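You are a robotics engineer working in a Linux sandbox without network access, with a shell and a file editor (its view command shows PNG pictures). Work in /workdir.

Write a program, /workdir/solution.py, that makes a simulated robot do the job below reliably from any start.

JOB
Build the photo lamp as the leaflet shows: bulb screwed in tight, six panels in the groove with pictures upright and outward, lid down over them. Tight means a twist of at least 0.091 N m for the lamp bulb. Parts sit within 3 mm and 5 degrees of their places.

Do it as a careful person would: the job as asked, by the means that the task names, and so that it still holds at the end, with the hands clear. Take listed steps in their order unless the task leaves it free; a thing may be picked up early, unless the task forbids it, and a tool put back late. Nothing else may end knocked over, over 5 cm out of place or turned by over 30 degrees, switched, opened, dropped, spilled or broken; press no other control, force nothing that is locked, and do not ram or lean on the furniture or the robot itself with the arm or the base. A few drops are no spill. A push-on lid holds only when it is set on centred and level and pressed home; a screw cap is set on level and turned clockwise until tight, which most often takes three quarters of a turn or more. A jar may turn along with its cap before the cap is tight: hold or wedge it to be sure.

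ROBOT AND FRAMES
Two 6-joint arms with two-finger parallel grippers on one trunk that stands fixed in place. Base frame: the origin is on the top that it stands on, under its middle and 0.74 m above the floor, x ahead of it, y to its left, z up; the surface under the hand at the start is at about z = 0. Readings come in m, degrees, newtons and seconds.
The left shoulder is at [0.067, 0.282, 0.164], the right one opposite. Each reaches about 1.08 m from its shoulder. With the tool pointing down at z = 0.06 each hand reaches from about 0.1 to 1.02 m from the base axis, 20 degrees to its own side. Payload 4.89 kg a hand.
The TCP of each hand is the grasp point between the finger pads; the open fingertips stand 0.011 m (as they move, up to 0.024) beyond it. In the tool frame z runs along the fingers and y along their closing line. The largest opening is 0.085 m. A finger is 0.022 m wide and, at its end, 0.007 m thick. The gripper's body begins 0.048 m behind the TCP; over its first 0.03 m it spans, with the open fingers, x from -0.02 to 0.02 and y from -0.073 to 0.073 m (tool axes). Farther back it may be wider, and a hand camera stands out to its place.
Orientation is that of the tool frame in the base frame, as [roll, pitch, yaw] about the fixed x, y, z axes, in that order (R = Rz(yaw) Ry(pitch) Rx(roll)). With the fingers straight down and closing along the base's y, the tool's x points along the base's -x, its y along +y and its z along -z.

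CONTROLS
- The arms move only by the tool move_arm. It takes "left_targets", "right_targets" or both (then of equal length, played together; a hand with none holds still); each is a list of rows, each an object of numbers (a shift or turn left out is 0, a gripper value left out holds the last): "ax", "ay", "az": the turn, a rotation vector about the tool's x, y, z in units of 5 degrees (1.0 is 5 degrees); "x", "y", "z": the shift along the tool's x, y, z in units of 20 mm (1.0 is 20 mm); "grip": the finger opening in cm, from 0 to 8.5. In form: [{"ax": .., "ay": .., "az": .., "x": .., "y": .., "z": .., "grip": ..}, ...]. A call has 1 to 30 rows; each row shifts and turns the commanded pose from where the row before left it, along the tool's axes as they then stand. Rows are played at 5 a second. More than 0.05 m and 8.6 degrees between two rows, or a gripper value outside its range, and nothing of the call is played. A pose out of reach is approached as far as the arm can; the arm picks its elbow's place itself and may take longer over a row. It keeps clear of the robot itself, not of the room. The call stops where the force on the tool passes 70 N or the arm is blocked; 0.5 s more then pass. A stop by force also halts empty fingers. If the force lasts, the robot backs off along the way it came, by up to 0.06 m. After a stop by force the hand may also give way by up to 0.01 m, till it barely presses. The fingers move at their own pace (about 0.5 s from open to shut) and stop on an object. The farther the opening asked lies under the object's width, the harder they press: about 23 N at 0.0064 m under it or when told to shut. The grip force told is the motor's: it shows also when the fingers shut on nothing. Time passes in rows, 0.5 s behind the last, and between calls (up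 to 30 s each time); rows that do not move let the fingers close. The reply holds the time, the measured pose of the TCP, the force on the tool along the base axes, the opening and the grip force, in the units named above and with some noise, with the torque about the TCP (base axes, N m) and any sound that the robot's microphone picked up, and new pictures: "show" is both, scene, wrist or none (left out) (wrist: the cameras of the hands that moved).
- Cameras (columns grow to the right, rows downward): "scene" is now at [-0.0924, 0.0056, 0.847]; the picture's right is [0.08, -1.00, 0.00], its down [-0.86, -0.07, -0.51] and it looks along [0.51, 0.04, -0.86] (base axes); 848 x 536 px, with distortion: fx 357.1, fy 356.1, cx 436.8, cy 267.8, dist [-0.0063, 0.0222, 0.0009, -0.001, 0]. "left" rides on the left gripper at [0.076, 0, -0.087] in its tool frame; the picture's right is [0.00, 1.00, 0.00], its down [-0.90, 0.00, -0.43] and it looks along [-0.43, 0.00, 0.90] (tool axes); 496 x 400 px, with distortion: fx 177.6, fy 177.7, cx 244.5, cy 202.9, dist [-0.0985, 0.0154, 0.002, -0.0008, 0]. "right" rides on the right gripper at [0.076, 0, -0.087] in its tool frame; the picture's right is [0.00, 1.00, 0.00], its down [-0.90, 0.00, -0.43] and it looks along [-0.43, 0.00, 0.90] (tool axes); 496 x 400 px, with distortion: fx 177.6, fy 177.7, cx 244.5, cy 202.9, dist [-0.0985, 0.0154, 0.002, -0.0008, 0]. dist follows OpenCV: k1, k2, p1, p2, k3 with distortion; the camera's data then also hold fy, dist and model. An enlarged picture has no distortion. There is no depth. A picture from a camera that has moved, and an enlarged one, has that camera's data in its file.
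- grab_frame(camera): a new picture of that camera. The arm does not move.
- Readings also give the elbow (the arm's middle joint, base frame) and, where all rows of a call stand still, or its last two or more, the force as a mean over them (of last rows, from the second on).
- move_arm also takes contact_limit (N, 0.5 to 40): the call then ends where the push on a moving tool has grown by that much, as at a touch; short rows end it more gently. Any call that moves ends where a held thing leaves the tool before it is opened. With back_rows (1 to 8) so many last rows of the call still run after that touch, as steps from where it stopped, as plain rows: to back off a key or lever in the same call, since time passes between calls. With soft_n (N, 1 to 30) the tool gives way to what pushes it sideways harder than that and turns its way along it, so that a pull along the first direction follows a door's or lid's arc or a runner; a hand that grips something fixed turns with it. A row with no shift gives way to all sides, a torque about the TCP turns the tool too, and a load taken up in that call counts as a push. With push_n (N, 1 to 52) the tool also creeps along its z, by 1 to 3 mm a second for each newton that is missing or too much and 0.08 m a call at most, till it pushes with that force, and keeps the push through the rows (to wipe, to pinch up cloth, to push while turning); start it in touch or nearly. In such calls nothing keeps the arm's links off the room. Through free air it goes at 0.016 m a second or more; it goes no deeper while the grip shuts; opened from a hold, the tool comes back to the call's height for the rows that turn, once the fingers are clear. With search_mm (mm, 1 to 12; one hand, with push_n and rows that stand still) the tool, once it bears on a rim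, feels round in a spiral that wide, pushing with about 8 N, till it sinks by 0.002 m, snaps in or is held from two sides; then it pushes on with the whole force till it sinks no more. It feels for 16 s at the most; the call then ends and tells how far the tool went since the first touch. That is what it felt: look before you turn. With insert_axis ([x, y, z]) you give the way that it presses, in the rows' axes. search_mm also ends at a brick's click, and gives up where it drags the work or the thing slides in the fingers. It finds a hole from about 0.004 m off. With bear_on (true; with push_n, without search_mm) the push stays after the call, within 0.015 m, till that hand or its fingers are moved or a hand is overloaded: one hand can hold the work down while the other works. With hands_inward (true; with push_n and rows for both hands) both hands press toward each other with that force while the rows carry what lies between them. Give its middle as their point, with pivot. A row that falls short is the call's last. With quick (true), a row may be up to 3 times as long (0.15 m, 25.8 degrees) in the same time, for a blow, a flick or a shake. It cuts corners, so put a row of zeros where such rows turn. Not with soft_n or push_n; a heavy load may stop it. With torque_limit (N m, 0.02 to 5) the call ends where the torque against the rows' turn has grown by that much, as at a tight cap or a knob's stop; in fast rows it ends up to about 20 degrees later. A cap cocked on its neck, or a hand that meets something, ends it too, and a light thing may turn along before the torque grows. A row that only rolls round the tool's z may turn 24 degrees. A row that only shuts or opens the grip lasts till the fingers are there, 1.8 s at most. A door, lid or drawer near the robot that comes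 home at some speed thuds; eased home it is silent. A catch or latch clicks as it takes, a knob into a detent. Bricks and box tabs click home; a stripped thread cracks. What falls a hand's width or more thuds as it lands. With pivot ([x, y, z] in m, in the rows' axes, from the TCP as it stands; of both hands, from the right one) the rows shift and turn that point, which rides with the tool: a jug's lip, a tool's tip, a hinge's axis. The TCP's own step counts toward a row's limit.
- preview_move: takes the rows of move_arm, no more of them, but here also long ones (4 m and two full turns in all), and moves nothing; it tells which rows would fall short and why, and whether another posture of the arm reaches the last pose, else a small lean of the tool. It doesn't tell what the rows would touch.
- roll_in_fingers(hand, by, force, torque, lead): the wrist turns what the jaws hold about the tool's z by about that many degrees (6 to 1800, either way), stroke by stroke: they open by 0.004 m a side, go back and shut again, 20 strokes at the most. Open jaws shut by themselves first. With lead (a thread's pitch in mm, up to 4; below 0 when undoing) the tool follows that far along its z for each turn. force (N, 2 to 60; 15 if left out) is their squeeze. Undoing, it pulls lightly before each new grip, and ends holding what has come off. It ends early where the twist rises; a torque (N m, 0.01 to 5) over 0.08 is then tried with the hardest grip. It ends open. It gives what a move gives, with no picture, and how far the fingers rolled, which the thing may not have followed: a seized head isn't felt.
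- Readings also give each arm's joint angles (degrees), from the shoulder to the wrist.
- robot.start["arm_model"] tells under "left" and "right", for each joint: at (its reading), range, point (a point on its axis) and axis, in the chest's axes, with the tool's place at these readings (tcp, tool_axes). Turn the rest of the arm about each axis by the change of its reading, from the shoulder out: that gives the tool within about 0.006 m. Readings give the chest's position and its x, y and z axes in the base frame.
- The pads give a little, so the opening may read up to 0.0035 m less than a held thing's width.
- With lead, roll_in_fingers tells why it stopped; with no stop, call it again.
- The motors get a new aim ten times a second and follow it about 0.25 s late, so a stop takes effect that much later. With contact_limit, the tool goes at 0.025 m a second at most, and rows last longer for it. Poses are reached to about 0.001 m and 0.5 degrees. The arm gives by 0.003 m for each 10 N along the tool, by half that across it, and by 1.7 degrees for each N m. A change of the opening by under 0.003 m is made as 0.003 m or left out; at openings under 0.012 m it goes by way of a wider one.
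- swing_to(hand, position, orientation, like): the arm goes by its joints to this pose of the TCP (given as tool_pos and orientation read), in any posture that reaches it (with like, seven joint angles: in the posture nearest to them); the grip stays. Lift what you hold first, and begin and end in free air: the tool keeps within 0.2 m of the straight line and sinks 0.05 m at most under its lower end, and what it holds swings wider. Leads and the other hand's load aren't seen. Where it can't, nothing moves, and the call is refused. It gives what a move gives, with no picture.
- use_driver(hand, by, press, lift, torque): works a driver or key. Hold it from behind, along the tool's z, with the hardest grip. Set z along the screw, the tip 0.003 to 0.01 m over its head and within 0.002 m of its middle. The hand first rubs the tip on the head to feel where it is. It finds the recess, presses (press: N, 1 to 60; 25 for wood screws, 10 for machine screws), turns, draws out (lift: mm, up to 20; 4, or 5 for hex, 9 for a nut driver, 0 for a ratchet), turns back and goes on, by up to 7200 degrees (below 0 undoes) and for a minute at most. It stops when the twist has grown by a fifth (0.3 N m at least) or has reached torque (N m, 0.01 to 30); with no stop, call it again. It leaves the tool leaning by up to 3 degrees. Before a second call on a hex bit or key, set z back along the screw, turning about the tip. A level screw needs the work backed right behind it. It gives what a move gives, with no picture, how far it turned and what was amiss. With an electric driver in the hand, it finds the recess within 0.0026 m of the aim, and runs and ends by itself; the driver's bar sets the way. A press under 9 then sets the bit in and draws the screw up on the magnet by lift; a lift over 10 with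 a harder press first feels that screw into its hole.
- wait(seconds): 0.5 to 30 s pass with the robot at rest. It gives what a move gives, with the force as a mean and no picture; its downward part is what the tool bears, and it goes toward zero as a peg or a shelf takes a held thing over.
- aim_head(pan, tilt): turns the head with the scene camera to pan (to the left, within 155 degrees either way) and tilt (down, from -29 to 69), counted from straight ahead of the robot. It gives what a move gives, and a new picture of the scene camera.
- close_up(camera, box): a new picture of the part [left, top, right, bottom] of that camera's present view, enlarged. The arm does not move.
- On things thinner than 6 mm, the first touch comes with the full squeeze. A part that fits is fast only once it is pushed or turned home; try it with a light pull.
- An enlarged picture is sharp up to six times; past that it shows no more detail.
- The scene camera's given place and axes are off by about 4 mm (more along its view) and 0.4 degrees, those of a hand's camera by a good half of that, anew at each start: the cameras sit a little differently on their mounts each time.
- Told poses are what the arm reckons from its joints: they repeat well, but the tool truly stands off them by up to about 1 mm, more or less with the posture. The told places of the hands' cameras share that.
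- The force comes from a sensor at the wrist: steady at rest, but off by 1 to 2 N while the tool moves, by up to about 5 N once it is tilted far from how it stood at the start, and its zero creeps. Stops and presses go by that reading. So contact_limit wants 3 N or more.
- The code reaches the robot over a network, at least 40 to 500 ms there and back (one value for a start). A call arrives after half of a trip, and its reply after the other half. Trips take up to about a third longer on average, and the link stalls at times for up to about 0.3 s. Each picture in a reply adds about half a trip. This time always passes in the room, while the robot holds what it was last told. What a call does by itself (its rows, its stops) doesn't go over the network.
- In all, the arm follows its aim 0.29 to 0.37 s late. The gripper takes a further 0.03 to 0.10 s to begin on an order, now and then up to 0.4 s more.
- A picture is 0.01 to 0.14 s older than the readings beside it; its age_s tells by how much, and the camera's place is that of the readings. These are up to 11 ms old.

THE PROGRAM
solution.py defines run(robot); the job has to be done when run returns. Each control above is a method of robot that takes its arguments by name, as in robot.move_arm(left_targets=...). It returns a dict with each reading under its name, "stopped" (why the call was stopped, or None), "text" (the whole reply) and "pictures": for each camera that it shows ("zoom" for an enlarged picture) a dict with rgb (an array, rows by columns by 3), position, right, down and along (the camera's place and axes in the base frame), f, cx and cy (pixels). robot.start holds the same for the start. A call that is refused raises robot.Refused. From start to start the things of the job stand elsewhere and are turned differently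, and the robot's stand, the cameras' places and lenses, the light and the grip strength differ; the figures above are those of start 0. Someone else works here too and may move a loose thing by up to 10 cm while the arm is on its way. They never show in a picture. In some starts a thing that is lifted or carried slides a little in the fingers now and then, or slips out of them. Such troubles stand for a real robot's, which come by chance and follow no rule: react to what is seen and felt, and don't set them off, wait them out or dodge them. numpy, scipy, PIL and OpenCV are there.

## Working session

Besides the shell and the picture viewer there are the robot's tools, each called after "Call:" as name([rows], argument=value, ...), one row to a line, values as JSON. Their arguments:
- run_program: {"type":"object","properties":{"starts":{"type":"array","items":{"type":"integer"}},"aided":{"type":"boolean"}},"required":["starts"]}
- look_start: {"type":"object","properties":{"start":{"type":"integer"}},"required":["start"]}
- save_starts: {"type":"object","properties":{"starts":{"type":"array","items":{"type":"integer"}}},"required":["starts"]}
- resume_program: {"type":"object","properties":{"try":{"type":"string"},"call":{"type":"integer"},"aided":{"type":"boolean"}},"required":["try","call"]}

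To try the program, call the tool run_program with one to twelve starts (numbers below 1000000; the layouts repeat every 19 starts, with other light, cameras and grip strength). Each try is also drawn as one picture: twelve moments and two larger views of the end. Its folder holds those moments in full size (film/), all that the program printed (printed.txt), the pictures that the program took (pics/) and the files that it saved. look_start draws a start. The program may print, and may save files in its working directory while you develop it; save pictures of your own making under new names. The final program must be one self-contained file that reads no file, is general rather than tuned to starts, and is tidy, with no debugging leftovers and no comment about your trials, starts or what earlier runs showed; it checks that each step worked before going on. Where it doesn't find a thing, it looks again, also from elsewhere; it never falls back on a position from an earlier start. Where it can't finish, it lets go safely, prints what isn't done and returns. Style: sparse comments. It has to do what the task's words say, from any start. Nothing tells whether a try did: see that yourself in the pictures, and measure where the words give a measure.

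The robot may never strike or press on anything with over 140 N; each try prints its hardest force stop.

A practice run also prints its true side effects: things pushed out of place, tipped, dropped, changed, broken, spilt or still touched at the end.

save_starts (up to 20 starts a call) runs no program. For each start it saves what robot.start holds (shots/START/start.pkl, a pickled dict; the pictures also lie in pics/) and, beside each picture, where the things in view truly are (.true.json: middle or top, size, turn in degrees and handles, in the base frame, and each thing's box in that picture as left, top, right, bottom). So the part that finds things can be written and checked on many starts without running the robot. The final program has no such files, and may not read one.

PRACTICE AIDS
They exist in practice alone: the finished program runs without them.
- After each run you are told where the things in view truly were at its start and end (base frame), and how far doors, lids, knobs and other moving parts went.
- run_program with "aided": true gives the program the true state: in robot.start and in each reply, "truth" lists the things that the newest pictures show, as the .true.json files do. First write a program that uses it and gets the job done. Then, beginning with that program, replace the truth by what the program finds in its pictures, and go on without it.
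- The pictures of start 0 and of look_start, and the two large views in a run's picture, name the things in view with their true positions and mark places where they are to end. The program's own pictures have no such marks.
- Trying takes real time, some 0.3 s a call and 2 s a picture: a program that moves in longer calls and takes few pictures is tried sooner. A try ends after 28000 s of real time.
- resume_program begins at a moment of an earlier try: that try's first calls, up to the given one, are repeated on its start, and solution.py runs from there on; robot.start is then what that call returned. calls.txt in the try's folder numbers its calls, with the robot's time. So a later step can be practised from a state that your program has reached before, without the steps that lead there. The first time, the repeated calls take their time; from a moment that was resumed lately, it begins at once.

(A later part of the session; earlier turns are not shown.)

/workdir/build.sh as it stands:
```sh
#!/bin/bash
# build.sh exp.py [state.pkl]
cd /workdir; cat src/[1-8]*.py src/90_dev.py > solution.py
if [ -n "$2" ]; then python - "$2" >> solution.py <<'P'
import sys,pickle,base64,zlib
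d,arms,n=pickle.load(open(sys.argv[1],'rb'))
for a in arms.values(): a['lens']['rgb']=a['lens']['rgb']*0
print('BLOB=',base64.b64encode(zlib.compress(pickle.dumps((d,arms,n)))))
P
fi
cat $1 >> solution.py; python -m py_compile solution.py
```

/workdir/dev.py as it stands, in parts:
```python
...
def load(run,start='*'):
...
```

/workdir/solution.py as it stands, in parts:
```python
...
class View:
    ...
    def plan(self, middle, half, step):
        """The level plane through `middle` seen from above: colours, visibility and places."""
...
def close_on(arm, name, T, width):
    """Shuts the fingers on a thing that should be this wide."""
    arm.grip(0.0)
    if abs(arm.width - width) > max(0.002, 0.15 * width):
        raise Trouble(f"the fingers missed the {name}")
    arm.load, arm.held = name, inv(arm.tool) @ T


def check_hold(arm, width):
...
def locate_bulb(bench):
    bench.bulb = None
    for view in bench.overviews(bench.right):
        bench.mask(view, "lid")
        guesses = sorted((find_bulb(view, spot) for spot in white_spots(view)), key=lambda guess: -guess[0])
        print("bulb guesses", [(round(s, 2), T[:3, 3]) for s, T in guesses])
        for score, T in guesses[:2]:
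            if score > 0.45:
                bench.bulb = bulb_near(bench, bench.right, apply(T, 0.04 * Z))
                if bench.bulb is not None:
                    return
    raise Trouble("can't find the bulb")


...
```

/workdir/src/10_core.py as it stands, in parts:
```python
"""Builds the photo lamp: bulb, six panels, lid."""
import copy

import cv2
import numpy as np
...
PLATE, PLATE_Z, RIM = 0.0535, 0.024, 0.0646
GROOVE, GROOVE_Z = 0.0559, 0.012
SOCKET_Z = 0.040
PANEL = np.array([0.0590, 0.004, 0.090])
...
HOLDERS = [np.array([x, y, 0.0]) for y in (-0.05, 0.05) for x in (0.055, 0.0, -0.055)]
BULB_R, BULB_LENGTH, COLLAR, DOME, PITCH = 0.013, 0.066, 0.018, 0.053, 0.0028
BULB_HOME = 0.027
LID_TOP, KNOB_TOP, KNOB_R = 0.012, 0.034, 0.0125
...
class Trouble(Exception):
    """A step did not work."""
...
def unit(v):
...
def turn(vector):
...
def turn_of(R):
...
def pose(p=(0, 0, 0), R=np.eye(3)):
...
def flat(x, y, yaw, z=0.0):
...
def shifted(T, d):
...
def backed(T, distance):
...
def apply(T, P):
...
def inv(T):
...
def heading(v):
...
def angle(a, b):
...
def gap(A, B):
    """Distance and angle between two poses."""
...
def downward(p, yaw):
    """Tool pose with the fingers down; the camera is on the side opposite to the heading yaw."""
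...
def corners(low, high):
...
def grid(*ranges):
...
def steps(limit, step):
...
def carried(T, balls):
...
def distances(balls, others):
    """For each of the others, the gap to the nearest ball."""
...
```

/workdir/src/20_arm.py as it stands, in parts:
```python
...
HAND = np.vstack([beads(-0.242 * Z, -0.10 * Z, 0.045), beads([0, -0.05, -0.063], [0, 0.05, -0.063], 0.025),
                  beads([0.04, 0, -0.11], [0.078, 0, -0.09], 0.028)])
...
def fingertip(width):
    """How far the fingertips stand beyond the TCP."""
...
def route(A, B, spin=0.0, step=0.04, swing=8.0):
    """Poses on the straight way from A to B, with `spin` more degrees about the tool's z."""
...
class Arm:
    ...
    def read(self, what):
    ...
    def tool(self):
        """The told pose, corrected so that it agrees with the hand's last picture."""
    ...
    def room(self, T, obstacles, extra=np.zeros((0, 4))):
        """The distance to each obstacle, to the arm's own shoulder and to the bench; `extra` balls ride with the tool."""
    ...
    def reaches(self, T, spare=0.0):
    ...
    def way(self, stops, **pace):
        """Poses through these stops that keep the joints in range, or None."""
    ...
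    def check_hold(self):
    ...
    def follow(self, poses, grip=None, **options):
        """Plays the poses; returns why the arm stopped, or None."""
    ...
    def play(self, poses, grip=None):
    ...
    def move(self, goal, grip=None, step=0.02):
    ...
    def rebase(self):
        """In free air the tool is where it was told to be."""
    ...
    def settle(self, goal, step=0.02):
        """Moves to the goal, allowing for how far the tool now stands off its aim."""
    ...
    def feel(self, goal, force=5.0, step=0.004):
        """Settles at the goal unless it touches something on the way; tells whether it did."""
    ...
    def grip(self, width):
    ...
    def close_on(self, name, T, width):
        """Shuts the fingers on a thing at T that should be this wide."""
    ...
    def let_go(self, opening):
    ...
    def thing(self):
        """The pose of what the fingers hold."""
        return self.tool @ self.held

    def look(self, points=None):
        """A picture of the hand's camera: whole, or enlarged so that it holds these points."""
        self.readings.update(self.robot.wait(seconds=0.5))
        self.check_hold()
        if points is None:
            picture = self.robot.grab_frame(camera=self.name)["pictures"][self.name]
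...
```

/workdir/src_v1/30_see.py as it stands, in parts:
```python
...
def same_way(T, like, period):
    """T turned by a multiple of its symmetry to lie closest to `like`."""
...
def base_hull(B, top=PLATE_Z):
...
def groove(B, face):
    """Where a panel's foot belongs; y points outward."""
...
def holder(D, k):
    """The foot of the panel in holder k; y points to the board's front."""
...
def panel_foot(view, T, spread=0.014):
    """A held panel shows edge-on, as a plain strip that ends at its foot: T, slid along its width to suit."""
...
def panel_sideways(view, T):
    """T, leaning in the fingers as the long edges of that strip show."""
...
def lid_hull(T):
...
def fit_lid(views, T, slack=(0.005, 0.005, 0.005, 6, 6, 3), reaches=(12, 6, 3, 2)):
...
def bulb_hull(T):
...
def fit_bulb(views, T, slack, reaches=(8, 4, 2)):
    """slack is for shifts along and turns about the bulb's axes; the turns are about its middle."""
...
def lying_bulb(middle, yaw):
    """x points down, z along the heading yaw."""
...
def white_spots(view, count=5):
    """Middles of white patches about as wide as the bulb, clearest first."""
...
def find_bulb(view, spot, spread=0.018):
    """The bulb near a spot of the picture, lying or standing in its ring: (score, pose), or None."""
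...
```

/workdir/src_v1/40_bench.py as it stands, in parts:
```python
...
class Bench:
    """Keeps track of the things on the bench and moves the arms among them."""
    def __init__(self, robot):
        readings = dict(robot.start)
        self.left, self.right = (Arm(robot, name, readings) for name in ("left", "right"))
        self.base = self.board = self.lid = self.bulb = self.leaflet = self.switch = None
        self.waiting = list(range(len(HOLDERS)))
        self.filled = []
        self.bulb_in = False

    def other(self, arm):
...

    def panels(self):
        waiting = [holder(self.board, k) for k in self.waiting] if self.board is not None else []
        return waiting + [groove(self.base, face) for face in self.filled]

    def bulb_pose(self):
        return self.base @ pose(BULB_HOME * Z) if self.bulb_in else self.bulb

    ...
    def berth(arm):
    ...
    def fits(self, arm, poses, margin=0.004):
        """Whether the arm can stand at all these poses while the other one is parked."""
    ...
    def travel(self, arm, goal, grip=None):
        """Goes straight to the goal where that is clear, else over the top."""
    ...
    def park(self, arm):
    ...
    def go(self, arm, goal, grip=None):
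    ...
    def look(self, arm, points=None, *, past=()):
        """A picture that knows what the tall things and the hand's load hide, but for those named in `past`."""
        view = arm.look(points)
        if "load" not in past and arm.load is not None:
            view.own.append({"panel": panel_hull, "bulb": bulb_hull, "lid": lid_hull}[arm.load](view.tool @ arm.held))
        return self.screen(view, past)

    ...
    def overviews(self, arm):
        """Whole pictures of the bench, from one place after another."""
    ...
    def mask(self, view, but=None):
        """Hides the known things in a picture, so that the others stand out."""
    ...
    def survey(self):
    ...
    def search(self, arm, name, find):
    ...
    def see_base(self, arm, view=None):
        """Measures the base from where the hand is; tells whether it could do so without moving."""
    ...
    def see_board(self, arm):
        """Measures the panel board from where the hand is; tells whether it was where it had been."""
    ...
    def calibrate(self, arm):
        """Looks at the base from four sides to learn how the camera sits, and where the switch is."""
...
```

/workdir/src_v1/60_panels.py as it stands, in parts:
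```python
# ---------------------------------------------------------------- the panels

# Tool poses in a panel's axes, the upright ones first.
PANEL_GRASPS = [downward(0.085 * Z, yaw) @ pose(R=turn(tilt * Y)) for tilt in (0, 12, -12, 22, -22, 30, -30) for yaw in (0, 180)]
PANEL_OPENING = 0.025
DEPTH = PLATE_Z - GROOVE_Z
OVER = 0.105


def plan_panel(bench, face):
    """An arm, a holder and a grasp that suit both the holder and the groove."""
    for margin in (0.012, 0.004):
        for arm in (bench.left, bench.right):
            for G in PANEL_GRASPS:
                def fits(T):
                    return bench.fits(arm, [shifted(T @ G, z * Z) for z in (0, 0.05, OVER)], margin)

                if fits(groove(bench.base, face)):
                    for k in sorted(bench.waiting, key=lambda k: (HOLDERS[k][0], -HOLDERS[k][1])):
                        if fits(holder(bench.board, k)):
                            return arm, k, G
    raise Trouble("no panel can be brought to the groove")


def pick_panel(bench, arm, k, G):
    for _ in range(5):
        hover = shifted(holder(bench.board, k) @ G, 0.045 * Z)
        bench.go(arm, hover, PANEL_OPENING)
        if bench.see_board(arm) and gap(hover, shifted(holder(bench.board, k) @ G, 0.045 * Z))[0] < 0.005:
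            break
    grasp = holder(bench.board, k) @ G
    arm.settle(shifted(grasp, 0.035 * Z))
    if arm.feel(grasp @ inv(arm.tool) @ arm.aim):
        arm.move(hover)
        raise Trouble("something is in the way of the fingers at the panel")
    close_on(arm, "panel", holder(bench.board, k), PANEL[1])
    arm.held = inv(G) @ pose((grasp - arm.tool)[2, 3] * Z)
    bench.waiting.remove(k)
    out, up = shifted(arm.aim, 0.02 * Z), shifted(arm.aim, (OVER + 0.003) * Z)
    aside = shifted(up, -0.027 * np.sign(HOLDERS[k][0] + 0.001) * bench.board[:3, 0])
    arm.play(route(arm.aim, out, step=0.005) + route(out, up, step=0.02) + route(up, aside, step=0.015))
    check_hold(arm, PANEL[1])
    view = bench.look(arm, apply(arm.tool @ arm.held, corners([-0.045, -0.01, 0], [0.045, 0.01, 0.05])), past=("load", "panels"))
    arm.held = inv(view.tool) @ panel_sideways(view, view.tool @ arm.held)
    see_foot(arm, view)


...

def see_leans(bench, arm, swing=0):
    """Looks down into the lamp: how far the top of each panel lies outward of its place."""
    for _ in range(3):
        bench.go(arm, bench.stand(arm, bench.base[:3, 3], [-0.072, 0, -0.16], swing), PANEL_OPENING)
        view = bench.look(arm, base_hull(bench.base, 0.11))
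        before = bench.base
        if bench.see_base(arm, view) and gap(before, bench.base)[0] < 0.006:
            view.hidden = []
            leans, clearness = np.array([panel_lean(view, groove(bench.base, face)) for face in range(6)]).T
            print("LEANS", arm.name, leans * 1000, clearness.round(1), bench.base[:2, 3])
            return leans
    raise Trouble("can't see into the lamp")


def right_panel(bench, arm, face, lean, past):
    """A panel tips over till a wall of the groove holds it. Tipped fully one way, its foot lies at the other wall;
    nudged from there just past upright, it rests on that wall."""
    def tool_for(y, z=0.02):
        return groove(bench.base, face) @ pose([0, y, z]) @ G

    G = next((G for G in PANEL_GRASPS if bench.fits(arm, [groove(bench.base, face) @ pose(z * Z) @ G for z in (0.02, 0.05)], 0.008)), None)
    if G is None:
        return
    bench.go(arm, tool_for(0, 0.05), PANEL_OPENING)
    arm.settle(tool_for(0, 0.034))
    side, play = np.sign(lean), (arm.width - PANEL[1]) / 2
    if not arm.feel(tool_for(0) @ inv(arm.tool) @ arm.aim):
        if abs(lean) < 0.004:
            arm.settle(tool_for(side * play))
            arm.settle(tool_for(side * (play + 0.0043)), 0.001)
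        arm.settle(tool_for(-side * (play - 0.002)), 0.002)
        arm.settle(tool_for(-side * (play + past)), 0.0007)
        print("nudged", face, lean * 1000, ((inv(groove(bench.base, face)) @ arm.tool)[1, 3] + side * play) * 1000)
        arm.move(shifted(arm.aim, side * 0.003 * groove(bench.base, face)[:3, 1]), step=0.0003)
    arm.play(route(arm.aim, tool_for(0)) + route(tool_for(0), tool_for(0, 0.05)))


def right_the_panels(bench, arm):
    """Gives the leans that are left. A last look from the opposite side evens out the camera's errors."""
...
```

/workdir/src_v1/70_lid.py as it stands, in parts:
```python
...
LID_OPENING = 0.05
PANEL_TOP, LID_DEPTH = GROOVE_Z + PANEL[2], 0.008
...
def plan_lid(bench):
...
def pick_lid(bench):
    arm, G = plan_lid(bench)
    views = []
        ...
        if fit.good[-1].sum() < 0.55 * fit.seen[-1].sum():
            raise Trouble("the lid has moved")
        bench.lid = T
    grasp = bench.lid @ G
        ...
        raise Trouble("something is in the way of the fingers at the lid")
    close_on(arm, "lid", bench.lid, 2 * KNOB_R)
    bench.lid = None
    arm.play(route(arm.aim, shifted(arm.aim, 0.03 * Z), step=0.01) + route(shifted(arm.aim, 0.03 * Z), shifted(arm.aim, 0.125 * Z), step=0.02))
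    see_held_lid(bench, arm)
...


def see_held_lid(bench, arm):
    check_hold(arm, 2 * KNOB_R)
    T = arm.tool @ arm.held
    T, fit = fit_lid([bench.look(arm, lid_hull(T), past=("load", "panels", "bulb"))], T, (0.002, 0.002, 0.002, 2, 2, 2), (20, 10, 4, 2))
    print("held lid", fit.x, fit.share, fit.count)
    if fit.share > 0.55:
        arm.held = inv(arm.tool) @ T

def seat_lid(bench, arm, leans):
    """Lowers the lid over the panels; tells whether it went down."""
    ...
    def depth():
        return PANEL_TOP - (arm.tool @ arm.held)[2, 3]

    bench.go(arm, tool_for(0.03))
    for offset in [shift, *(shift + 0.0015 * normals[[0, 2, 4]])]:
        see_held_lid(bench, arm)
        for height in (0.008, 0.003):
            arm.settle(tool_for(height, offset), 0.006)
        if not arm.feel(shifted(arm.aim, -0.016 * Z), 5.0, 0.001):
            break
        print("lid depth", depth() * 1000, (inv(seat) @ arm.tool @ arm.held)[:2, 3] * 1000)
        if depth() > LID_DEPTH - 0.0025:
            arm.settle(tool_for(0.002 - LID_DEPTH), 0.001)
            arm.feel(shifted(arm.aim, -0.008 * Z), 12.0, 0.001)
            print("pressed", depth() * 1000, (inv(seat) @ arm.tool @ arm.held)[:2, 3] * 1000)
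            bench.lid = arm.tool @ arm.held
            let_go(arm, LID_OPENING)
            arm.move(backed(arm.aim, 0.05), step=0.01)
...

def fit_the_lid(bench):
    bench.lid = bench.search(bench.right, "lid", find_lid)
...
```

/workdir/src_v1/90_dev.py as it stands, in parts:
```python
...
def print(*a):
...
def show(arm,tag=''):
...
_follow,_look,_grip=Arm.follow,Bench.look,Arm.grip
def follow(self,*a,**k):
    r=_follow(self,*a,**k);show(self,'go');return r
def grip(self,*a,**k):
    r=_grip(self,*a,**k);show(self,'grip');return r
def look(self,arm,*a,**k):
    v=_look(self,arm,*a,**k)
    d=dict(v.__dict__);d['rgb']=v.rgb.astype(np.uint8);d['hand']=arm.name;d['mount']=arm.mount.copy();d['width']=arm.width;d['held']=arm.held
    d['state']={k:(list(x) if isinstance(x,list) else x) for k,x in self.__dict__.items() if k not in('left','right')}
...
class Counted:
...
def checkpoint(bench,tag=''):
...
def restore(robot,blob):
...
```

```bash
cd /workdir; cat > src/50_bulb.py <<'P'
# ---------------------------------------------------------------- the bulb

def pinch(place, R, tilt, depth, width):
    """Tool pose whose fingertips, shut to this width, pass a place by `depth`; it tilts about the closing line."""
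    return backed(pose(place, R @ turn(tilt * Y)), fingertip(width) - depth + 0.0001 * abs(tilt))


# Tool poses in the bulb's axes, the upright ones first. For a lying bulb x points down.
BULB_GRASPS = {
    "dome": [pinch(DOME * Z, downward(Z, yaw)[:3, :3], tilt, 0.021, 2 * BULB_R)
             for tilt in (0, 15, -15, 25, -25, 35, -35, 42, -42) for yaw in range(0, 360, 30)],
    "neck": [pinch(0.022 * Z, np.c_[-side * Z, side * Y, X], side * tilt, 0.0098, 2 * BULB_R)
             for tilt in (0, -15, 15, -25, -35) for side in (1, -1)],
    "ends": [pinch(BULB_LENGTH / 2 * Z, np.c_[side * Y, side * Z, X], tilt, 0.0098, BULB_LENGTH)
             for tilt in (0, 12, -12, 22, -22, 30, -30, 38, -38) for side in (1, -1)]}
SPAN = {"dome": 2 * BULB_R, "neck": 2 * BULB_R, "ends": BULB_LENGTH}
NEXT_GRASPS = {"ends": ("neck", [flat(0, 0, spin) @ G for spin in (130, -130) for G in BULB_GRASPS["neck"][:2]]),
               "neck": ("dome", [pinch(DOME * Z, np.c_[X, -Y, -Z], 0, 0.015, 2 * BULB_R)])}
SPARE = 0.013
ENTRY_Z, TIGHT = 0.0355, 0.13


def grasp_kind(arm):
    axis = arm.held[:3, 2]
    return "ends" if abs(axis[1]) > 0.7 else "dome" if axis[2] < -0.6 else "neck"


def stands_upright(bulb):
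    return bulb[2, 2] > 0.7


def squared(bulb):
    """The bulb's pose, made plumb or level."""
    middle = apply(bulb, 0.04 * Z)
    return pose(middle - 0.04 * Z) if stands_upright(bulb) else lying_bulb(middle, heading(bulb[:3, 2]))


def locate_bulb(bench):
    bench.bulb = None
    for arm, view in bench.overviews():
        bench.mask(view, "lid")
        guesses = sorted((find_bulb(view, spot) for spot in white_spots(view)), key=lambda guess: -guess[0])
        print("bulb guesses", [(round(s, 2), T[:3, 3]) for s, T in guesses])
        for score, T in guesses[:2]:
            if score > 0.45:
                spot = apply(T, 0.04 * Z)
                score, T = find_bulb(bench.look(arm, spot + corners([-0.06] * 3, [0.06] * 3)), spot)
                print("bulb near", spot, score, T[:3, 3], T[:3, 2])
                if score > 0.55:
                    bench.bulb = T
                    return
    raise Trouble("can't find the bulb")


def plan_bulb(bench):
    """An arm and a grasp; the kinds of grasp that have failed least come first."""
    kinds = ["dome"] if stands_upright(bench.bulb) else sorted(("neck", "ends"), key=bench.failed.count)
    for margin, kind, arm in product((0.02, 0.01, 0.004), kinds, (bench.right, bench.left)):
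        for G in BULB_GRASPS[kind]:
            grasp = squared(bench.bulb) @ G
            if bench.fits(arm, [grasp, backed(grasp, 0.055), backed(grasp, 0.1), shifted(grasp, 0.02 * Z)], margin):
                return arm, kind, G
    raise Trouble("the bulb is out of reach")


def pick_bulb(bench):
    locate_bulb(bench)
    arm, kind, G = plan_bulb(bench)
    print("BULB", arm.name, kind, angle(-Z, (squared(bench.bulb) @ G)[:3, 2]))
    views = []
    for distance in (0.10, 0.055):
        bench.go(arm, backed(squared(bench.bulb) @ G, distance), 0.085)
        views.append(bench.look(arm, bulb_hull(bench.bulb), past=("bulb",)))
        slack = [0.003, 0.003, 0.003, 2, 2] if kind == "dome" else [0.005, 0.003, 0.003, 4, 0.5]
        bench.bulb, fit = fit_bulb(views, bench.bulb, slack, (20, 10, 5, 3))
        print("bulb fit", fit.x, fit.share, apply(bench.bulb, 0.033 * Z), bench.bulb[:3, 2])
        if fit.good[-1].sum() < 0.5 * fit.seen[-1].sum():
            raise Trouble("the bulb has moved")
    grasp = squared(bench.bulb) @ G
    arm.move(backed(grasp, 0.035), SPAN[kind] + SPARE)
    bench.failed.append(kind)
    if arm.feel(grasp, 6.0) and gap(arm.tool, grasp)[0] > 0.003:
        raise Trouble("something is in the way of the fingers at the bulb")
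    arm.close_on("bulb", bench.bulb, SPAN[kind])
    bench.failed.pop()
    bench.bulb = None
    out = shifted(arm.aim, 0.02 * Z)
    arm.play(route(arm.aim, out, step=0.005) + route(out, backed(out, 0.05), step=0.015))
    return arm


def see_held_bulb(bench, arm, watchers, slack):
    views = [bench.look(watcher, np.vstack([bulb_hull(T) for T in slid_down(arm)]), past=("load", "panels"))
             for watcher in watchers]
    for view in views[1:]:
        view.hidden += views[0].own
    T, fit = max((fit_bulb(views, T, slack, (14, 7, 3)) for T in slid_down(arm)), key=lambda result: result[1].share)
    print("held bulb", (inv(arm.thing) @ T)[:3, 3] * 1000, fit.share, fit.count)
    if fit.share > 0.5:
        arm.held = inv(arm.tool) @ T


def plan_meeting(bench, giver, grasps):
    """Where the bulb is to be passed on, with both hands slanting down towards each other, and the taker's grasp."""
    taker = bench.other(giver)
    for place, swing, G in product(grid([0.30, 0.25, 0.35], [-0.05, -0.12], [0.16, 0.2, 0.26]), (0, 20, -20), grasps):
        a, b = giver.held[2, :3], G[:3, 2]
        down, across = unit(a + b), unit(b - a)
        R = np.c_[-Z, -taker.side * Y, -taker.side * X] @ np.c_[down, across, np.cross(down, across)].T
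        T = pose(place, turn(swing * Z) @ R)
        giving, taking = T @ inv(giver.held), T @ G
        if (distances(carried(giving, HAND), carried(taking, HAND)).min() > 0 and bench.fits(giver, [giving, backed(giving, 0.06)], 0.012)
                and bench.fits(taker, [taking, backed(taking, 0.07)], 0.012)):
            return T, G
    raise Trouble("there is no room to pass the bulb to the other hand")


def hand_over(bench, giver):
    """The other hand takes the bulb: from between its ends by the neck, from the neck by the dome."""
    taker = bench.other(giver)
    opening = SPAN[grasp_kind(giver)] + SPARE
    kind, grasps = NEXT_GRASPS[grasp_kind(giver)]
    giver.held = giver.held @ flat(0, 0, heading(giver.held[2]))
    T, G = plan_meeting(bench, giver, grasps)
    bench.go(giver, T @ inv(giver.held))
    bench.travel(taker, backed(T @ G, 0.06), 0.085)
    see_held_bulb(bench, giver, (giver, taker), [0.002, 0.001, 0.003, 1, 4])
    taker.move(backed(giver.thing @ G, 0.035), SPAN[kind] + SPARE)
    if taker.feel(giver.thing @ G, 4.0) and gap(taker.tool, giver.thing @ G)[0] > 0.003:
        raise Trouble("something is in the way of the fingers at the bulb")
    taker.close_on("bulb", giver.thing, SPAN[kind])
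    giver.let_go(opening)
    giver.move(backed(giver.aim, 0.06), step=0.015)
    see_held_bulb(bench, taker, (taker, giver), [0.001, 0.0005, 0.001, 0.5, 2])
    return taker


def free_arc(bench, arm, tool_at):
    """The longest clockwise turn (first yaw, degrees) that the hand can make over the socket."""
    obstacles = bench.obstacles(arm, bench.berth(bench.other(arm)))
    best, run = [], []
    for yaw in range(180, -541, -10):
        T = tool_at(yaw)
        run = run + [yaw] if arm.reaches(T, 2) and arm.room(T, obstacles).min() > 0.008 else []
        best = max(best, run, key=len)
    if len(best) < 7:
        raise Trouble("there is no room to turn the hand over the socket")
    return best[0], min(best[0] - best[-1], 240)


def helix(start, centre, degrees, pitch=0.0, step=8.0):
    """Poses that turn clockwise about an upright axis and sink by this pitch."""
    turns = np.linspace(0, degrees, int(np.ceil(abs(degrees) / step)) + 1)[1:]
    return [flat(*centre[:2], -a, -pitch * a / 360) @ pose(-centre * [1, 1, 0]) @ start for a in turns]


def start_thread(bench, arm):
    """Sets the held bulb into the socket and gives it its first turn."""
    def tool_for(z, yaw):
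        axis = arm.held[:3, 2]
        R = downward(Z, yaw)[:3, :3] @ turn(angle(axis, -Z) * unit(np.cross(axis, -Z) + 1e-12))
        return pose(bench.base[:3, 3] + z * Z - R @ arm.held[:3, 3], R)

    for _ in range(4):
        yaw, arc = free_arc(bench, arm, lambda yaw: tool_for(ENTRY_Z, yaw))
        bench.go(arm, tool_for(SOCKET_Z + 0.03, yaw))
        if bench.see_base(arm) and gap(arm.aim, tool_for(SOCKET_Z + 0.03, yaw))[0] < 0.005:
            break
    see_held_bulb(bench, arm, (arm,), [0.0005, 0.0003, 0.002, 0.3, 2])
    arm.settle(tool_for(SOCKET_Z + 0.022, yaw))
    touched = arm.feel(tool_for(SOCKET_Z + 0.003, yaw), 4.0, 0.003) or arm.feel(tool_for(ENTRY_Z - 0.008, yaw), 4.0, 0.001)
    off = arm.thing[:3, 3] - bench.base[:3, 3] - ENTRY_Z * Z
    print("tip", off * 1000)
    if not touched or np.hypot(*off[:2]) > 0.003 or off[2] > 0.012:
        raise Trouble("the bulb does not enter the socket")
    arm.move(shifted(arm.aim, -0.001 * Z))
    arm.follow(helix(arm.aim, bench.base[:3, 3], arc, PITCH), torque_limit=0.09)
    arm.let_go(2 * BULB_R + SPARE)
    bench.turned = arc
    arm.move(backed(arm.aim, 0.045), step=0.015)


def tighten(arm):
    """Presses the base down through the bulb and turns on in small steps; gives the twist that lasted."""
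    arm.move(shifted(arm.aim, -0.003 * Z))
    twists = [0.0] * 3
    for _ in range(24):
        arm.follow(route(arm.aim, arm.aim @ flat(0, 0, 2.5), swing=1.3))
        twists.append(arm.read("ft_torque")[2])
        if twists[-1] > 0.25 or min(twists[-3:]) > 0.155:
            break
    print("twists", twists)
    return np.mean(twists[-3:])


def screw_tight(bench):
    def bulb():
        return bench.base @ pose(max(ENTRY_Z - PITCH * bench.turned / 360, BULB_HOME) * Z)

    def tool_at(yaw):
        return downward(apply(bulb(), 0.051 * Z), yaw)

    arm = min((bench.left, bench.right), key=lambda arm: gap(arm.aim, bench.base)[0])
    for _ in range(4):
        yaw, arc = free_arc(bench, arm, tool_at)
        bench.go(arm, backed(tool_at(yaw), 0.05), 2 * BULB_R + SPARE)
        if bench.see_base(arm) and gap(arm.aim, backed(tool_at(yaw), 0.05))[0] < 0.005:
            break
    for _ in range(2400 // arc):
        if arm.feel(tool_at(yaw), 6.0) and gap(arm.tool, tool_at(yaw))[0] > 0.004:
            raise Trouble("something is in the way of the fingers at the socket")
        idle = arm.read("ft_torque")[2]
        turned, bench.turned, T = bench.turned, None, None
        bench.turned = turned
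        T, bench.turned = bulb(), None
        arm.close_on("bulb", T, 2 * BULB_R)
        arm.load = None
        arm.move(shifted(arm.aim, -0.001 * Z))
        stopped = arm.follow(helix(arm.aim, arm.aim[:3, 3], arc), torque_limit=0.07)
        bench.turned = turned + (yaw - heading(-arm.aim[:3, 0]) + 20) % 360 - 20
        firm = stopped and tighten(arm) - idle > TIGHT
        bench.tight = firm and bench.turned > 500
        print("turned", bench.turned, firm)
        if firm and not bench.tight:
            arm.play(helix(arm.aim, arm.aim[:3, 3], turned - bench.turned))
            bench.turned = turned
        arm.let_go(2 * BULB_R + SPARE)
        if bench.tight:
            return arm.move(shifted(arm.aim, 0.06 * Z))
        arm.play(arm.way([arm.aim, shifted(tool_at(yaw), 0.004 * Z)]))
    raise Trouble("the bulb does not get tight")


def fit_the_bulb(bench):
    if bench.turned is None:
        arm = bench.carrier() or pick_bulb(bench)
        while grasp_kind(arm) != "dome":
            arm = hand_over(bench, arm)
        start_thread(bench, arm)
    screw_tight(bench)


P
python - <<'P'
p='/workdir/src/50_bulb.py';s=open(p).read()
s=s.replace('''        turned, bench.turned, T = bench.turned, None, None
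        bench.turned = turned
        T, bench.turned = bulb(), None
        arm.close_on("bulb", T, 2 * BULB_R)
        arm.load = None
''','''        arm.grip(0.0)
        if arm.width < BULB_R:
            bench.turned = None
            raise Trouble("the bulb is not in its socket")
        turned = bench.turned
''')
open(p,'w').write(s)
P
```

```text
(no output)
```

```bash
cd /workdir; python - <<'P'
p='/workdir/src/50_bulb.py';s=open(p).read()
s=s.replace('''    for arm, view in bench.overviews():
        bench.mask(view, "lid")''','''    for view in bench.overviews(bench.right):
        bench.mask(view, "lid")''').replace("find_bulb(bench.look(arm, spot + corners","find_bulb(bench.look(bench.right, spot + corners")
s=s.replace("for T in slid_down(arm)]), past","for T in arm.slides()]), past").replace("for T in slid_down(arm)), key","for T in arm.slides()), key")
open(p,'w').write(s)
p='/workdir/src/10_core.py';s=open(p).read()
s=s.replace("import copy\n","import copy\nfrom itertools import product\n")
open(p,'w').write(s)
p='/workdir/src/20_arm.py';s=open(p).read()
s=s.replace('''        return self.tool @ self.held

''','''        return self.tool @ self.held

    def slides(self):
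        """Where it would be, had it slid towards the fingertips."""
        return [shifted(self.thing, d * self.tool[:3, 2]) for d in (0, 0.005, 0.01, 0.015)]

''')
open(p,'w').write(s)
p='/workdir/src/40_bench.py';s=open(p).read()
s=s.replace('''        self.filled = []
        self.bulb_in = False
''','''        self.filled, self.failed = [], []
        self.turned = self.errand = None
        self.tight = self.closed = False
''')
s=s.replace('''    def panels(self):''','''    def carrier(self):
        return next((arm for arm in (self.left, self.right) if arm.load), None)

    def panels(self):''')
s=s.replace("return self.base @ pose(BULB_HOME * Z) if self.bulb_in else self.bulb","return self.bulb if self.turned is None else self.base @ pose(BULB_HOME * Z)")
s=s.replace("[arm.load](view.tool @ arm.held))","[arm.load](arm.thing))")
open(p,'w').write(s)
p='/workdir/src/90_dev.py';s=open(p).read()
s=s.replace("d['held']=arm.held","d['held']=arm.held if arm.load else None;d['tool']=arm.tool")
s=s.replace('''def follow(self,*a,**k):
    r=_follow(self,*a,**k);show(self,'go');return r''','''def follow(self,*a,**k):
    try: return _follow(self,*a,**k)
    finally: show(self,'go')''')
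open(p,'w').write(s)

p='/workdir/src/60_panels.py';s=open(p).read()
a=s.index('def see_leans')
new='''# ---------------------------------------------------------------- the panels

# Tool poses in a panel's axes, the upright ones first.
PANEL_GRASPS = [downward(0.077 * Z, yaw) @ pose(R=turn(tilt * Y)) for tilt in (0, 12, -12, 22, -22, 30, -30) for yaw in (0, 180)]
PANEL_OPENING = 0.025
DEPTH = PLATE_Z - GROOVE_Z
OVER = 0.12


def clears(bench, arm, T, margin):
    return bench.fits(arm, [shifted(T, z * Z) for z in (0, 0.06, OVER)], margin)


def plan_panel(bench, face):
    """An arm, a holder and a grasp that suit both the holder and the groove."""
    for margin, arm, G in product((0.012, 0.004), (bench.left, bench.right), PANEL_GRASPS):
        if clears(bench, arm, groove(bench.base, face) @ G, margin):
            for k in sorted(bench.waiting, key=lambda k: (HOLDERS[k][0], -HOLDERS[k][1])):
                if clears(bench, arm, holder(bench.board, k) @ G, margin):
                    return arm, k, G
    raise Trouble("no panel can be brought to the groove")


def hover_over_board(bench, arm, place, grip=None):
    """Goes to a pose in the board's axes and measures the board from there."""
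    for _ in range(5):
        bench.go(arm, bench.board @ place, grip)
        if bench.see_board(arm) and gap(arm.aim, bench.board @ place)[0] < 0.005:
            return
    raise Trouble("the panel board does not stay in place")


def beside(k, distance):
    """A place on the bare board next to holder k, in the board's axes."""
    return shifted(holder(np.eye(4), k), -distance * np.sign(HOLDERS[k][0] + 0.001) * X)


def take_panel(bench, arm, T):
    """Grips the panel that stands at T, lifts it and measures it against the bare board."""
    k, G = bench.errand
    arm.close_on("panel", T, PANEL[1])
    arm.held = inv(G) @ pose((T @ G - arm.tool)[2, 3] * Z)
    bench.waiting = [other for other in bench.waiting if other != k]
    out, up = shifted(arm.aim, 0.02 * Z), shifted(arm.aim, (OVER + 0.003) * Z)
    aside = shifted(bench.board @ beside(k, 0.027) @ G, (OVER + 0.003) * Z)
    arm.play(route(arm.aim, out, step=0.005) + route(out, up, step=0.02) + route(up, aside, step=0.015))
    view = bench.look(arm, apply(arm.thing, corners([-0.045, -0.01, 0], [0.045, 0.01, 0.05])), past=("load", "panels"))
    T = panel_sideways(view, arm.thing)
    found = panel_foot(view, T)
    print("held panel", None if found is None else (inv(T) @ found)[0, 3] * 1000)
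    arm.held = inv(arm.tool) @ (T if found is None else found)


def pick_panel(bench, arm):
    k, G = bench.errand
    hover_over_board(bench, arm, shifted(holder(np.eye(4), k) @ G, 0.055 * Z), PANEL_OPENING)
    grasp = holder(bench.board, k) @ G
    arm.settle(shifted(grasp, 0.047 * Z))
    if arm.feel(grasp):
        raise Trouble("something is in the way of the fingers at the panel")
    take_panel(bench, arm, holder(bench.board, k))


def regrip_panel(bench, arm):
    """Stands a panel that has slid on the board, between loosened fingers, and grips it afresh."""
    k, G = bench.errand
    print("REGRIP")
    hover_over_board(bench, arm, shifted(beside(k, 0.016) @ G, (OVER + 0.003) * Z))
    T = bench.board @ beside(k, 0.016)
    if not arm.feel(shifted(T @ G, 0.03 * Z), 4.0):
        arm.feel(shifted(T @ G, -0.008 * Z), 4.0, 0.002)
    print("stands", (arm.tool - T @ G)[:3, 3] * 1000)
    if (arm.tool - T @ G)[2, 3] > 0.04:
        raise Trouble("something is in the panel's way")
    arm.let_go(0.012)
    arm.feel(T @ G, 4.0, 0.002)
    take_panel(bench, arm, T)


def seat_panel(bench, arm, face, wary):
    """Sets the held panel into the groove. Gives False, with the panel still held, if it has slid or does not enter."""
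    def tool_for(height, offset=(0, 0)):
        return groove(bench.base, face) @ pose([*offset, height]) @ inv(arm.held)

    def foot():
        return (inv(groove(bench.base, face)) @ arm.thing)[:3, 3]

    def look():
        return bench.look(arm, np.vstack([base_hull(bench.base), apply(arm.thing, corners([-0.045, 0, 0], [0.045, 0, 0.02]))]))

    def has_slid(view):
        found = panel_foot(view, arm.thing)
        print("held panel", None if found is None else (inv(arm.thing) @ found)[0, 3] * 1000)
        return wary and found is not None and gap(found, arm.thing)[0] > 0.0012

    for _ in range(5):
        bench.go(arm, tool_for(OVER))
        view = look()
        if has_slid(view):
            return False
        if bench.see_base(arm, view) and gap(arm.aim, tool_for(OVER))[0] < 0.004:
            break
    arm.settle(tool_for(OVER - 0.008))
    if not arm.feel(tool_for(DEPTH + 0.01)):
        for offset in [(0, 0), (0, 0), (0, 0.0005), (0, -0.0005)]:
            view = look()
            if has_slid(view):
                break
            if not bench.see_base(arm, view):
                raise Trouble("the base has moved")
            for height in (0.006, 0.0035, 0.0015):
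                if arm.feel(tool_for(DEPTH + height, offset), 4.0, 0.002):
                    break
                print("foot", foot() * 1000)
            arm.feel(shifted(arm.tool, -(foot()[2] + 0.0025) * Z), 4.0, 0.001)
            print("foot after", foot() * 1000)
            if foot()[2] < 0.006:
                arm.let_go(0.02)
                bench.filled.append(face)
                arm.move(shifted(arm.aim, 0.055 * Z), step=0.01)
                return True
            arm.move(shifted(arm.aim, max(DEPTH + 0.01 - foot()[2], 0.003) * Z))
    arm.move(shifted(arm.aim, (OVER - foot()[2]) * Z), step=0.015)
    return False


def fit_a_panel(bench):
    """The three sides opposite the switch come first."""
    face = next(face for face in (bench.switch + np.array([3, 2, 4, 1, 5, 0])) % 6 if face not in bench.filled)
    arm = bench.carrier()
    if arm is None:
        arm, *bench.errand = plan_panel(bench, face)
        print("PANEL", face, arm.name, bench.errand[0], turn_of(bench.errand[1][:3, :3]))
        pick_panel(bench, arm)
    for attempt in range(6):
        if seat_panel(bench, arm, face, wary=attempt != 3):
            return
        regrip_panel(bench, arm)
    raise Trouble("a panel does not enter the groove")


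'''
s=new+s[a:]
s=s.replace("def tool_for(y, z=0.02):","def tool_for(y, z=0.028):").replace("for z in (0.02, 0.05)], 0.008)","for z in (0.028, 0.058)], 0.008)")
s=s.replace("tool_for(0, 0.05), PANEL_OPENING","tool_for(0, 0.058), PANEL_OPENING").replace("tool_for(0, 0.034)","tool_for(0, 0.042)").replace("tool_for(0, 0.05)))","tool_for(0, 0.058)))")
s=s.replace("arm.feel(tool_for(0) @ inv(arm.tool) @ arm.aim)","arm.feel(tool_for(0))")
open(p,'w').write(s)

p='/workdir/src/70_lid.py';s=open(p).read()
s=s.replace("arm.feel(grasp @ inv(arm.tool) @ arm.aim)","arm.feel(grasp)").replace('close_on(arm, "lid"','arm.close_on("lid"').replace("let_go(arm, LID_OPENING)","arm.let_go(LID_OPENING)")
s=s.replace('''    check_hold(arm, 2 * KNOB_R)
    T = arm.tool @ arm.held
    T, fit = fit_lid([bench.look(arm, lid_hull(T), past=("load", "panels", "bulb"))], T, (0.002, 0.002, 0.002, 2, 2, 2), (20, 10, 4, 2))
    print("held lid", fit.x, fit.share, fit.count)
''','''    view = bench.look(arm, lid_hull(arm.thing), past=("load", "panels", "bulb"))
    fits = [fit_lid([view], T, (0.002, 0.002, 0.002, 2, 2, 2), (20, 10, 4, 2)) for T in arm.slides()]
    T, fit = max(fits, key=lambda result: result[1].count)
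    print("held lid", (inv(arm.thing) @ T)[:3, 3] * 1000, turn_of((inv(arm.thing) @ T)[:3, :3]), fit.share, fit.count)
''')
s=s.replace("(arm.tool @ arm.held)","arm.thing").replace("arm.tool @ arm.held","arm.thing")
s=s.replace('''        for height in (0.008, 0.003):
            arm.settle(tool_for(height, offset), 0.006)
        if not arm.feel(shifted(arm.aim, -0.016 * Z), 5.0, 0.001):
            break
''','''        if not any(arm.feel(tool_for(height, offset), 5.0, step) for height, step in ((0.008, 0.003), (0.003, 0.002), (-0.013, 0.001))):
            break
''').replace("bench.go(arm, tool_for(0.03))","bench.go(arm, tool_for(0.035))").replace("arm.feel(shifted(arm.aim, -0.008 * Z), 12.0, 0.001)","arm.feel(shifted(arm.tool, -0.008 * Z), 12.0, 0.001)")
s=s.replace("shifted(arm.aim, 0.125 * Z)","shifted(arm.aim, 0.13 * Z)")
a=s.index("def fit_the_lid")
s=s[:a]+'''def check_lid(bench, arm):
    """Looks whether the lid lies level, centred and fully down."""
    seat = same_way(bench.base @ pose((PANEL_TOP - LID_DEPTH) * Z), bench.lid, 60)
    T, fit = fit_lid([bench.look(arm, lid_hull(seat), past=("panels", "bulb"))], bench.lid, reaches=(20, 10, 4, 2))
    print("LID CHECK", (inv(seat) @ T)[:3, 3] * 1000, turn_of((inv(seat) @ T)[:3, :3]), fit.share)
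    bench.lid = T
    if fit.share < 0.55 or gap(seat, T)[0] > 0.003 or gap(seat, T)[1] > 3:
        raise Trouble("the lid does not sit right")


def fit_the_lid(bench):
    arm = bench.carrier()
    if arm is None:
        bench.lid = None
        bench.lid = bench.search(bench.right, "lid", find_lid)
        leans = right_the_panels(bench, plan_lid(bench)[0])
        arm = pick_lid(bench)
    else:
        leans = right_the_panels(bench, bench.other(arm))
    if not seat_lid(bench, arm, leans):
        raise Trouble("the lid does not go down over the panels")
    check_lid(bench, arm)
    bench.closed = True


'''
open(p,'w').write(s)
P
cat > src/80_run.py <<'P'
# ---------------------------------------------------------------- the job

def get_ready(bench):
    bench.survey()
    for arm in (bench.right, bench.left):
        bench.calibrate(arm)


def next_step(bench):
    """The first step of the leaflet that is still open, and what it is about."""
    if not bench.left.calibrated:
        return get_ready, "finding the parts"
    if not bench.tight:
        return fit_the_bulb, "the bulb"
    if len(bench.filled) < 6:
        return fit_a_panel, f"panel {len(bench.filled) + 1} of 6"
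    return fit_the_lid, "the lid"


def draw_back(bench):
    """Takes low hands up and away from whatever went wrong."""
    for arm in (bench.left, bench.right):
        with suppress(Trouble):
            arm.rebase()
            if arm.load is None and arm.width < 0.035:
                arm.grip(arm.width + 0.013)
            if arm.aim[2, 3] < 0.19:
                arm.move(shifted(arm.aim, 0.06 * Z) if arm.load else backed(arm.aim, 0.06), step=0.012)
            elif arm.load is None and arm.aim[2, 2] > -0.9:
                arm.move(backed(arm.aim, 0.06), step=0.012)


def set_down(bench, arm):
    """Lowers what the hand holds onto a clear part of the bench and lets go."""
    obstacles = bench.obstacles(arm, bench.berth(bench.other(arm)))
    spots = grid(np.arange(0.15, 0.46, 0.03), steps(0.45, 0.03), [0.0], [0.0])
    for spot in spots[np.argsort(-np.minimum(distances(obstacles, spots), 0.15), kind="stable")]:
        T = downward(spot[:3] + 0.16 * Z, heading(-arm.aim[:3, 0]))
        if bench.fits(arm, [T, shifted(T, -0.12 * Z)]):
            bench.go(arm, T)
            arm.feel(shifted(T, -0.135 * Z), 4.0)
            arm.let_go(min(arm.width + 0.013, 0.085))
            return arm.move(backed(arm.aim, 0.08))


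def run(robot):
    bench = Bench(robot)
    setbacks = Counter()
    while not bench.closed:
        step, name = next_step(bench)
        try:
            step(bench)
        except Trouble as trouble:
            print(f"Trouble with {name}: {trouble}")
            draw_back(bench)
            setbacks[name] += 1
            if setbacks[name] == 6:
                print(f"Not done: {name}, and all that follows it in the leaflet.")
                break
    for arm in sorted((bench.left, bench.right), key=lambda arm: arm.aim[2, 3]):
        with suppress(Trouble):
            if arm.load:
                set_down(bench, arm)
            bench.park(arm)
    if bench.closed:
        print("The lamp is built.")
P
sed -i 's/^import copy$/import copy\nfrom collections import Counter\nfrom contextlib import suppress/' src/10_core.py
cat > full.py <<'P'
_run,_next=run,next_step
def next_step(bench):
    NOW['b']=bench;r=_next(bench);checkpoint(bench,r[1]);return r
_back=draw_back
def draw_back(bench):
    print('FAIL',' '.join(l.strip().split(', in ')[-1] for l in traceback.format_exc().split('\n') if ', in ' in l))
    for a in (bench.left,bench.right):
        with suppress(Trouble): bench.look(a)
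    _back(bench)
def run(robot):
    robot=Counted(robot)
    if 'BLOB' in globals():
        b=restore(robot,BLOB);globals()['Bench']=lambda r:b
    try: _run(robot)
    except Exception: print('CRASH',traceback.format_exc()[-1500:])
P
cat > plan.py <<'P'
from dev import *
import re,time
print=lambda *a,**k:None
import builtins
L={};cur=None
for l in open('truth.txt'):
    if l.startswith('=='): cur=int(l.split()[1]);L[cur]={};continue
    m=re.match(r'\s*([a-z ]+?) \[([^]]*)\] \[[^]]*\] (\S+) (\S+)',l)
    if m: L[cur].setdefault(m.group(1),(np.array(eval(m.group(2))),float(m.group(3)),float(m.group(4))))
def bench_for(s):
    class R: start=pickle.load(open(f'shots/{s}/start.pkl','rb'))
    b=Bench(R);t=L[s]
    f=lambda n,dy=0,z=0:flat(*t[n][0][:2],t[n][1]+dy,z)
    b.base=f('photo lamp base');b.lid=f('photo lamp lid',0,.009)
    T=f('photo lamp leaflet',90);b.leaflet=T@pose(-.09*X)
    if 'panel board' in t: b.board=f('panel board',90)
    else: b.board=f('photo panel',90)@pose([.055,-.05,0])
    if 'lamp bulb' in t:
        c,yaw,tilt=t['lamp bulb'];b.bulb=pose(c-.033*Z) if tilt<45 else lying_bulb(c,yaw+90)
    b.left.aim,b.right.aim=b.berth(b.left),b.berth(b.right)
    if s==1: b.bulb=pose([.178,-.329,.01])
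    if s==2: b.bulb=lying_bulb(np.array([.171,-.336,.022]),133)
    return b
if __name__=='__main__':
  for s in range(19):
    b=bench_for(s);out=[s];t0=time.time()
    for flip in (0,1):
      if flip:
          if stands_upright(b.bulb): break
          b.bulb=b.bulb@pose(.066*Z,turn(180*X))
      try:
        arm,kind,G=plan_bulb(b);T=squared(b.bulb)@G;out+=[arm.name[0],kind,int(round(angle(-Z,T[:3,2])))]
        arm.held=inv(G)
        while kind!='dome':
            arm.held=arm.held@flat(0,0,heading(arm.held[2]));kind,gs=NEXT_GRASPS[kind];M,G=plan_meeting(b,arm,gs);arm=b.other(arm);arm.held=inv(G);out.append(str(M[:3,3]))
        def tool_for(z,yaw):
            axis = arm.held[:3, 2]
            R = downward(Z, yaw)[:3, :3] @ turn(angle(axis, -Z) * unit(np.cross(axis, -Z) + 1e-12))
            return pose(b.base[:3, 3] + z * Z - R @ arm.held[:3, 3], R)
        out+=[free_arc(b,arm,lambda y:tool_for(ENTRY_Z,y))[1],free_arc(b,arm,lambda y:downward(b.base[:3,3]+.08*Z,y))[1],'|']
      except Trouble as e: out.append(str(e))
    try: arm,G=plan_lid(b);out+=['lid',arm.name[0],int(round(angle(-Z,G[:3,2])))]
    except Trouble as e: out.append(str(e))
    try:
      b.bulb=None;b.turned=900
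      for face in range(6):
        arm,k,G=plan_panel(b,face);b.waiting.remove(k);b.filled.append(face);out.append(f'{arm.name[0]}{k}:{int(round(angle(-Z,G[:3,2])))}')
    except Trouble as e: out.append(str(e))
    builtins.print(*out,round(time.time()-t0,1))
P
python plan.py
```

```text
0 r dome 0 240 240 | lid r 10 l2:0 l1:0 l3:0 l0:0 l4:12 l5:22 0.2
1 r dome 35 240 240 | lid r 10 l5:0 l2:0 l4:0 l1:0 l3:0 l0:0 0.2
2 r ends 30 [ 0.3  -0.05  0.16] [ 0.3  -0.05  0.16] 240 240 | r ends 30 [ 0.3  -0.05  0.16] [ 0.3  -0.05  0.16] 240 240 | lid r 18 l5:0 l2:0 l4:0 l1:0 l3:0 l0:0 0.3
3 r neck 0 [ 0.3  -0.05  0.16] 240 240 | r neck 0 [ 0.3  -0.05  0.16] 240 240 | lid r 0 l5:0 l2:0 l4:0 l1:0 l3:0 l0:0 0.2
4 r neck 0 [ 0.3  -0.05  0.16] 240 240 | r neck 0 [ 0.3  -0.05  0.16] 240 240 | lid r 0 l5:0 l2:0 l4:0 l1:0 l3:0 l0:0 0.2
5 r neck 0 [ 0.3  -0.05  0.16] 240 240 | r neck 0 [ 0.3  -0.05  0.16] 240 240 | lid r 0 l5:0 l2:0 l4:0 l1:0 l3:0 l0:0 0.2
6 r neck 0 [ 0.3  -0.05  0.16] 240 240 | r neck 0 [ 0.3  -0.05  0.16] 240 240 | lid r 10 l5:0 l2:0 l4:0 l1:0 l3:0 l0:0 0.2
7 r neck 0 [ 0.3  -0.05  0.16] 240 240 | r neck 0 [ 0.3  -0.05  0.16] 240 240 | lid r 0 l5:0 l2:0 l4:0 l1:0 l3:0 l0:0 0.2
8 r neck 15 [ 0.3  -0.05  0.16] 240 240 | r neck 15 [ 0.3  -0.05  0.16] 240 240 | lid r 10 l5:0 l2:0 l4:0 l1:0 l3:0 l0:0 0.2
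9 r neck 0 [ 0.3  -0.05  0.16] 240 240 | r neck 0 [ 0.3  -0.05  0.16] 240 240 | lid r 18 l5:0 l2:0 l4:0 l1:0 l3:0 l0:0 0.3
10 r neck 0 [ 0.3  -0.05  0.16] 240 240 | r neck 0 [ 0.3  -0.05  0.16] 240 240 | lid r 10 l5:0 l2:0 l4:0 l1:0 l3:0 l0:0 0.3
11 r neck 0 [ 0.3  -0.05  0.16] 240 240 | r neck 0 [ 0.3  -0.05  0.16] 240 240 | lid r 10 l5:0 l2:0 l4:0 l1:0 l3:0 l0:0 0.3
12 r neck 0 [ 0.3  -0.05  0.16] 240 240 | r neck 0 [ 0.3  -0.05  0.16] 240 240 | lid r 0 l5:0 l2:0 l4:0 l1:0 l3:0 l0:0 0.2
13 r neck 0 [ 0.3  -0.05  0.16] 240 240 | r neck 0 [ 0.3  -0.05  0.16] 240 240 | lid r 0 l5:0 l2:0 l4:0 l1:0 l3:0 l0:0 0.2
14 r neck 0 [ 0.3  -0.05  0.16] 240 240 | r neck 15 [ 0.3  -0.05  0.16] 240 240 | lid r 18 l5:0 l2:0 l4:0 l1:0 l3:0 l0:0 0.3
15 r neck 0 [ 0.3  -0.05  0.16] 240 240 | r neck 0 [ 0.3  -0.05  0.16] 240 240 | lid r 10 l5:0 l2:0 l4:0 l1:0 l3:0 l0:0 0.2
16 r neck 0 [ 0.3  -0.05  0.16] 240 240 | r neck 0 [ 0.3  -0.05  0.16] 240 240 | lid r 0 l2:0 l4:0 l1:0 l3:0 l0:0 l5:12 0.2
17 r neck 0 [ 0.3  -0.05  0.16] 240 240 | r neck 0 [ 0.3  -0.05  0.16] 240 240 | lid r 18 l5:0 l2:0 l4:0 l1:0 l3:0 l0:0 0.3
18 r neck 0 [ 0.3  -0.05  0.16] 240 240 | r neck 0 [ 0.3  -0.05  0.16] 240 240 | lid r 18 l5:0 l2:0 l4:0 l1:0 l3:0 l0:0 0.2
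```

```bash
cd /workdir; python - <<'P'
p='/workdir/src/70_lid.py';s=open(p).read()
s=s.replace('''    if arm is None:
        bench.lid = None
        bench.lid = bench.search(bench.right, "lid", find_lid)
        leans = right_the_panels(bench, plan_lid(bench)[0])
        arm = pick_lid(bench)
    else:
        leans''','''    if arm is None and (bench.lid is None or bench.lid[2, 3] < PANEL_TOP / 2):
        bench.lid = bench.search(bench.right, "lid", find_lid)
        leans = right_the_panels(bench, plan_lid(bench)[0])
        arm = pick_lid(bench)
    else:
        arm = arm or pick_lid(bench)
        leans''')
s=s.replace('''            raise Trouble("the lid has moved")''','''            bench.lid = None
            raise Trouble("the lid has moved")''')
open(p,'w').write(s)
P
./build.sh full.py; python -m pyflakes solution.py 2>/dev/null | head
```

```text
(no output)
```

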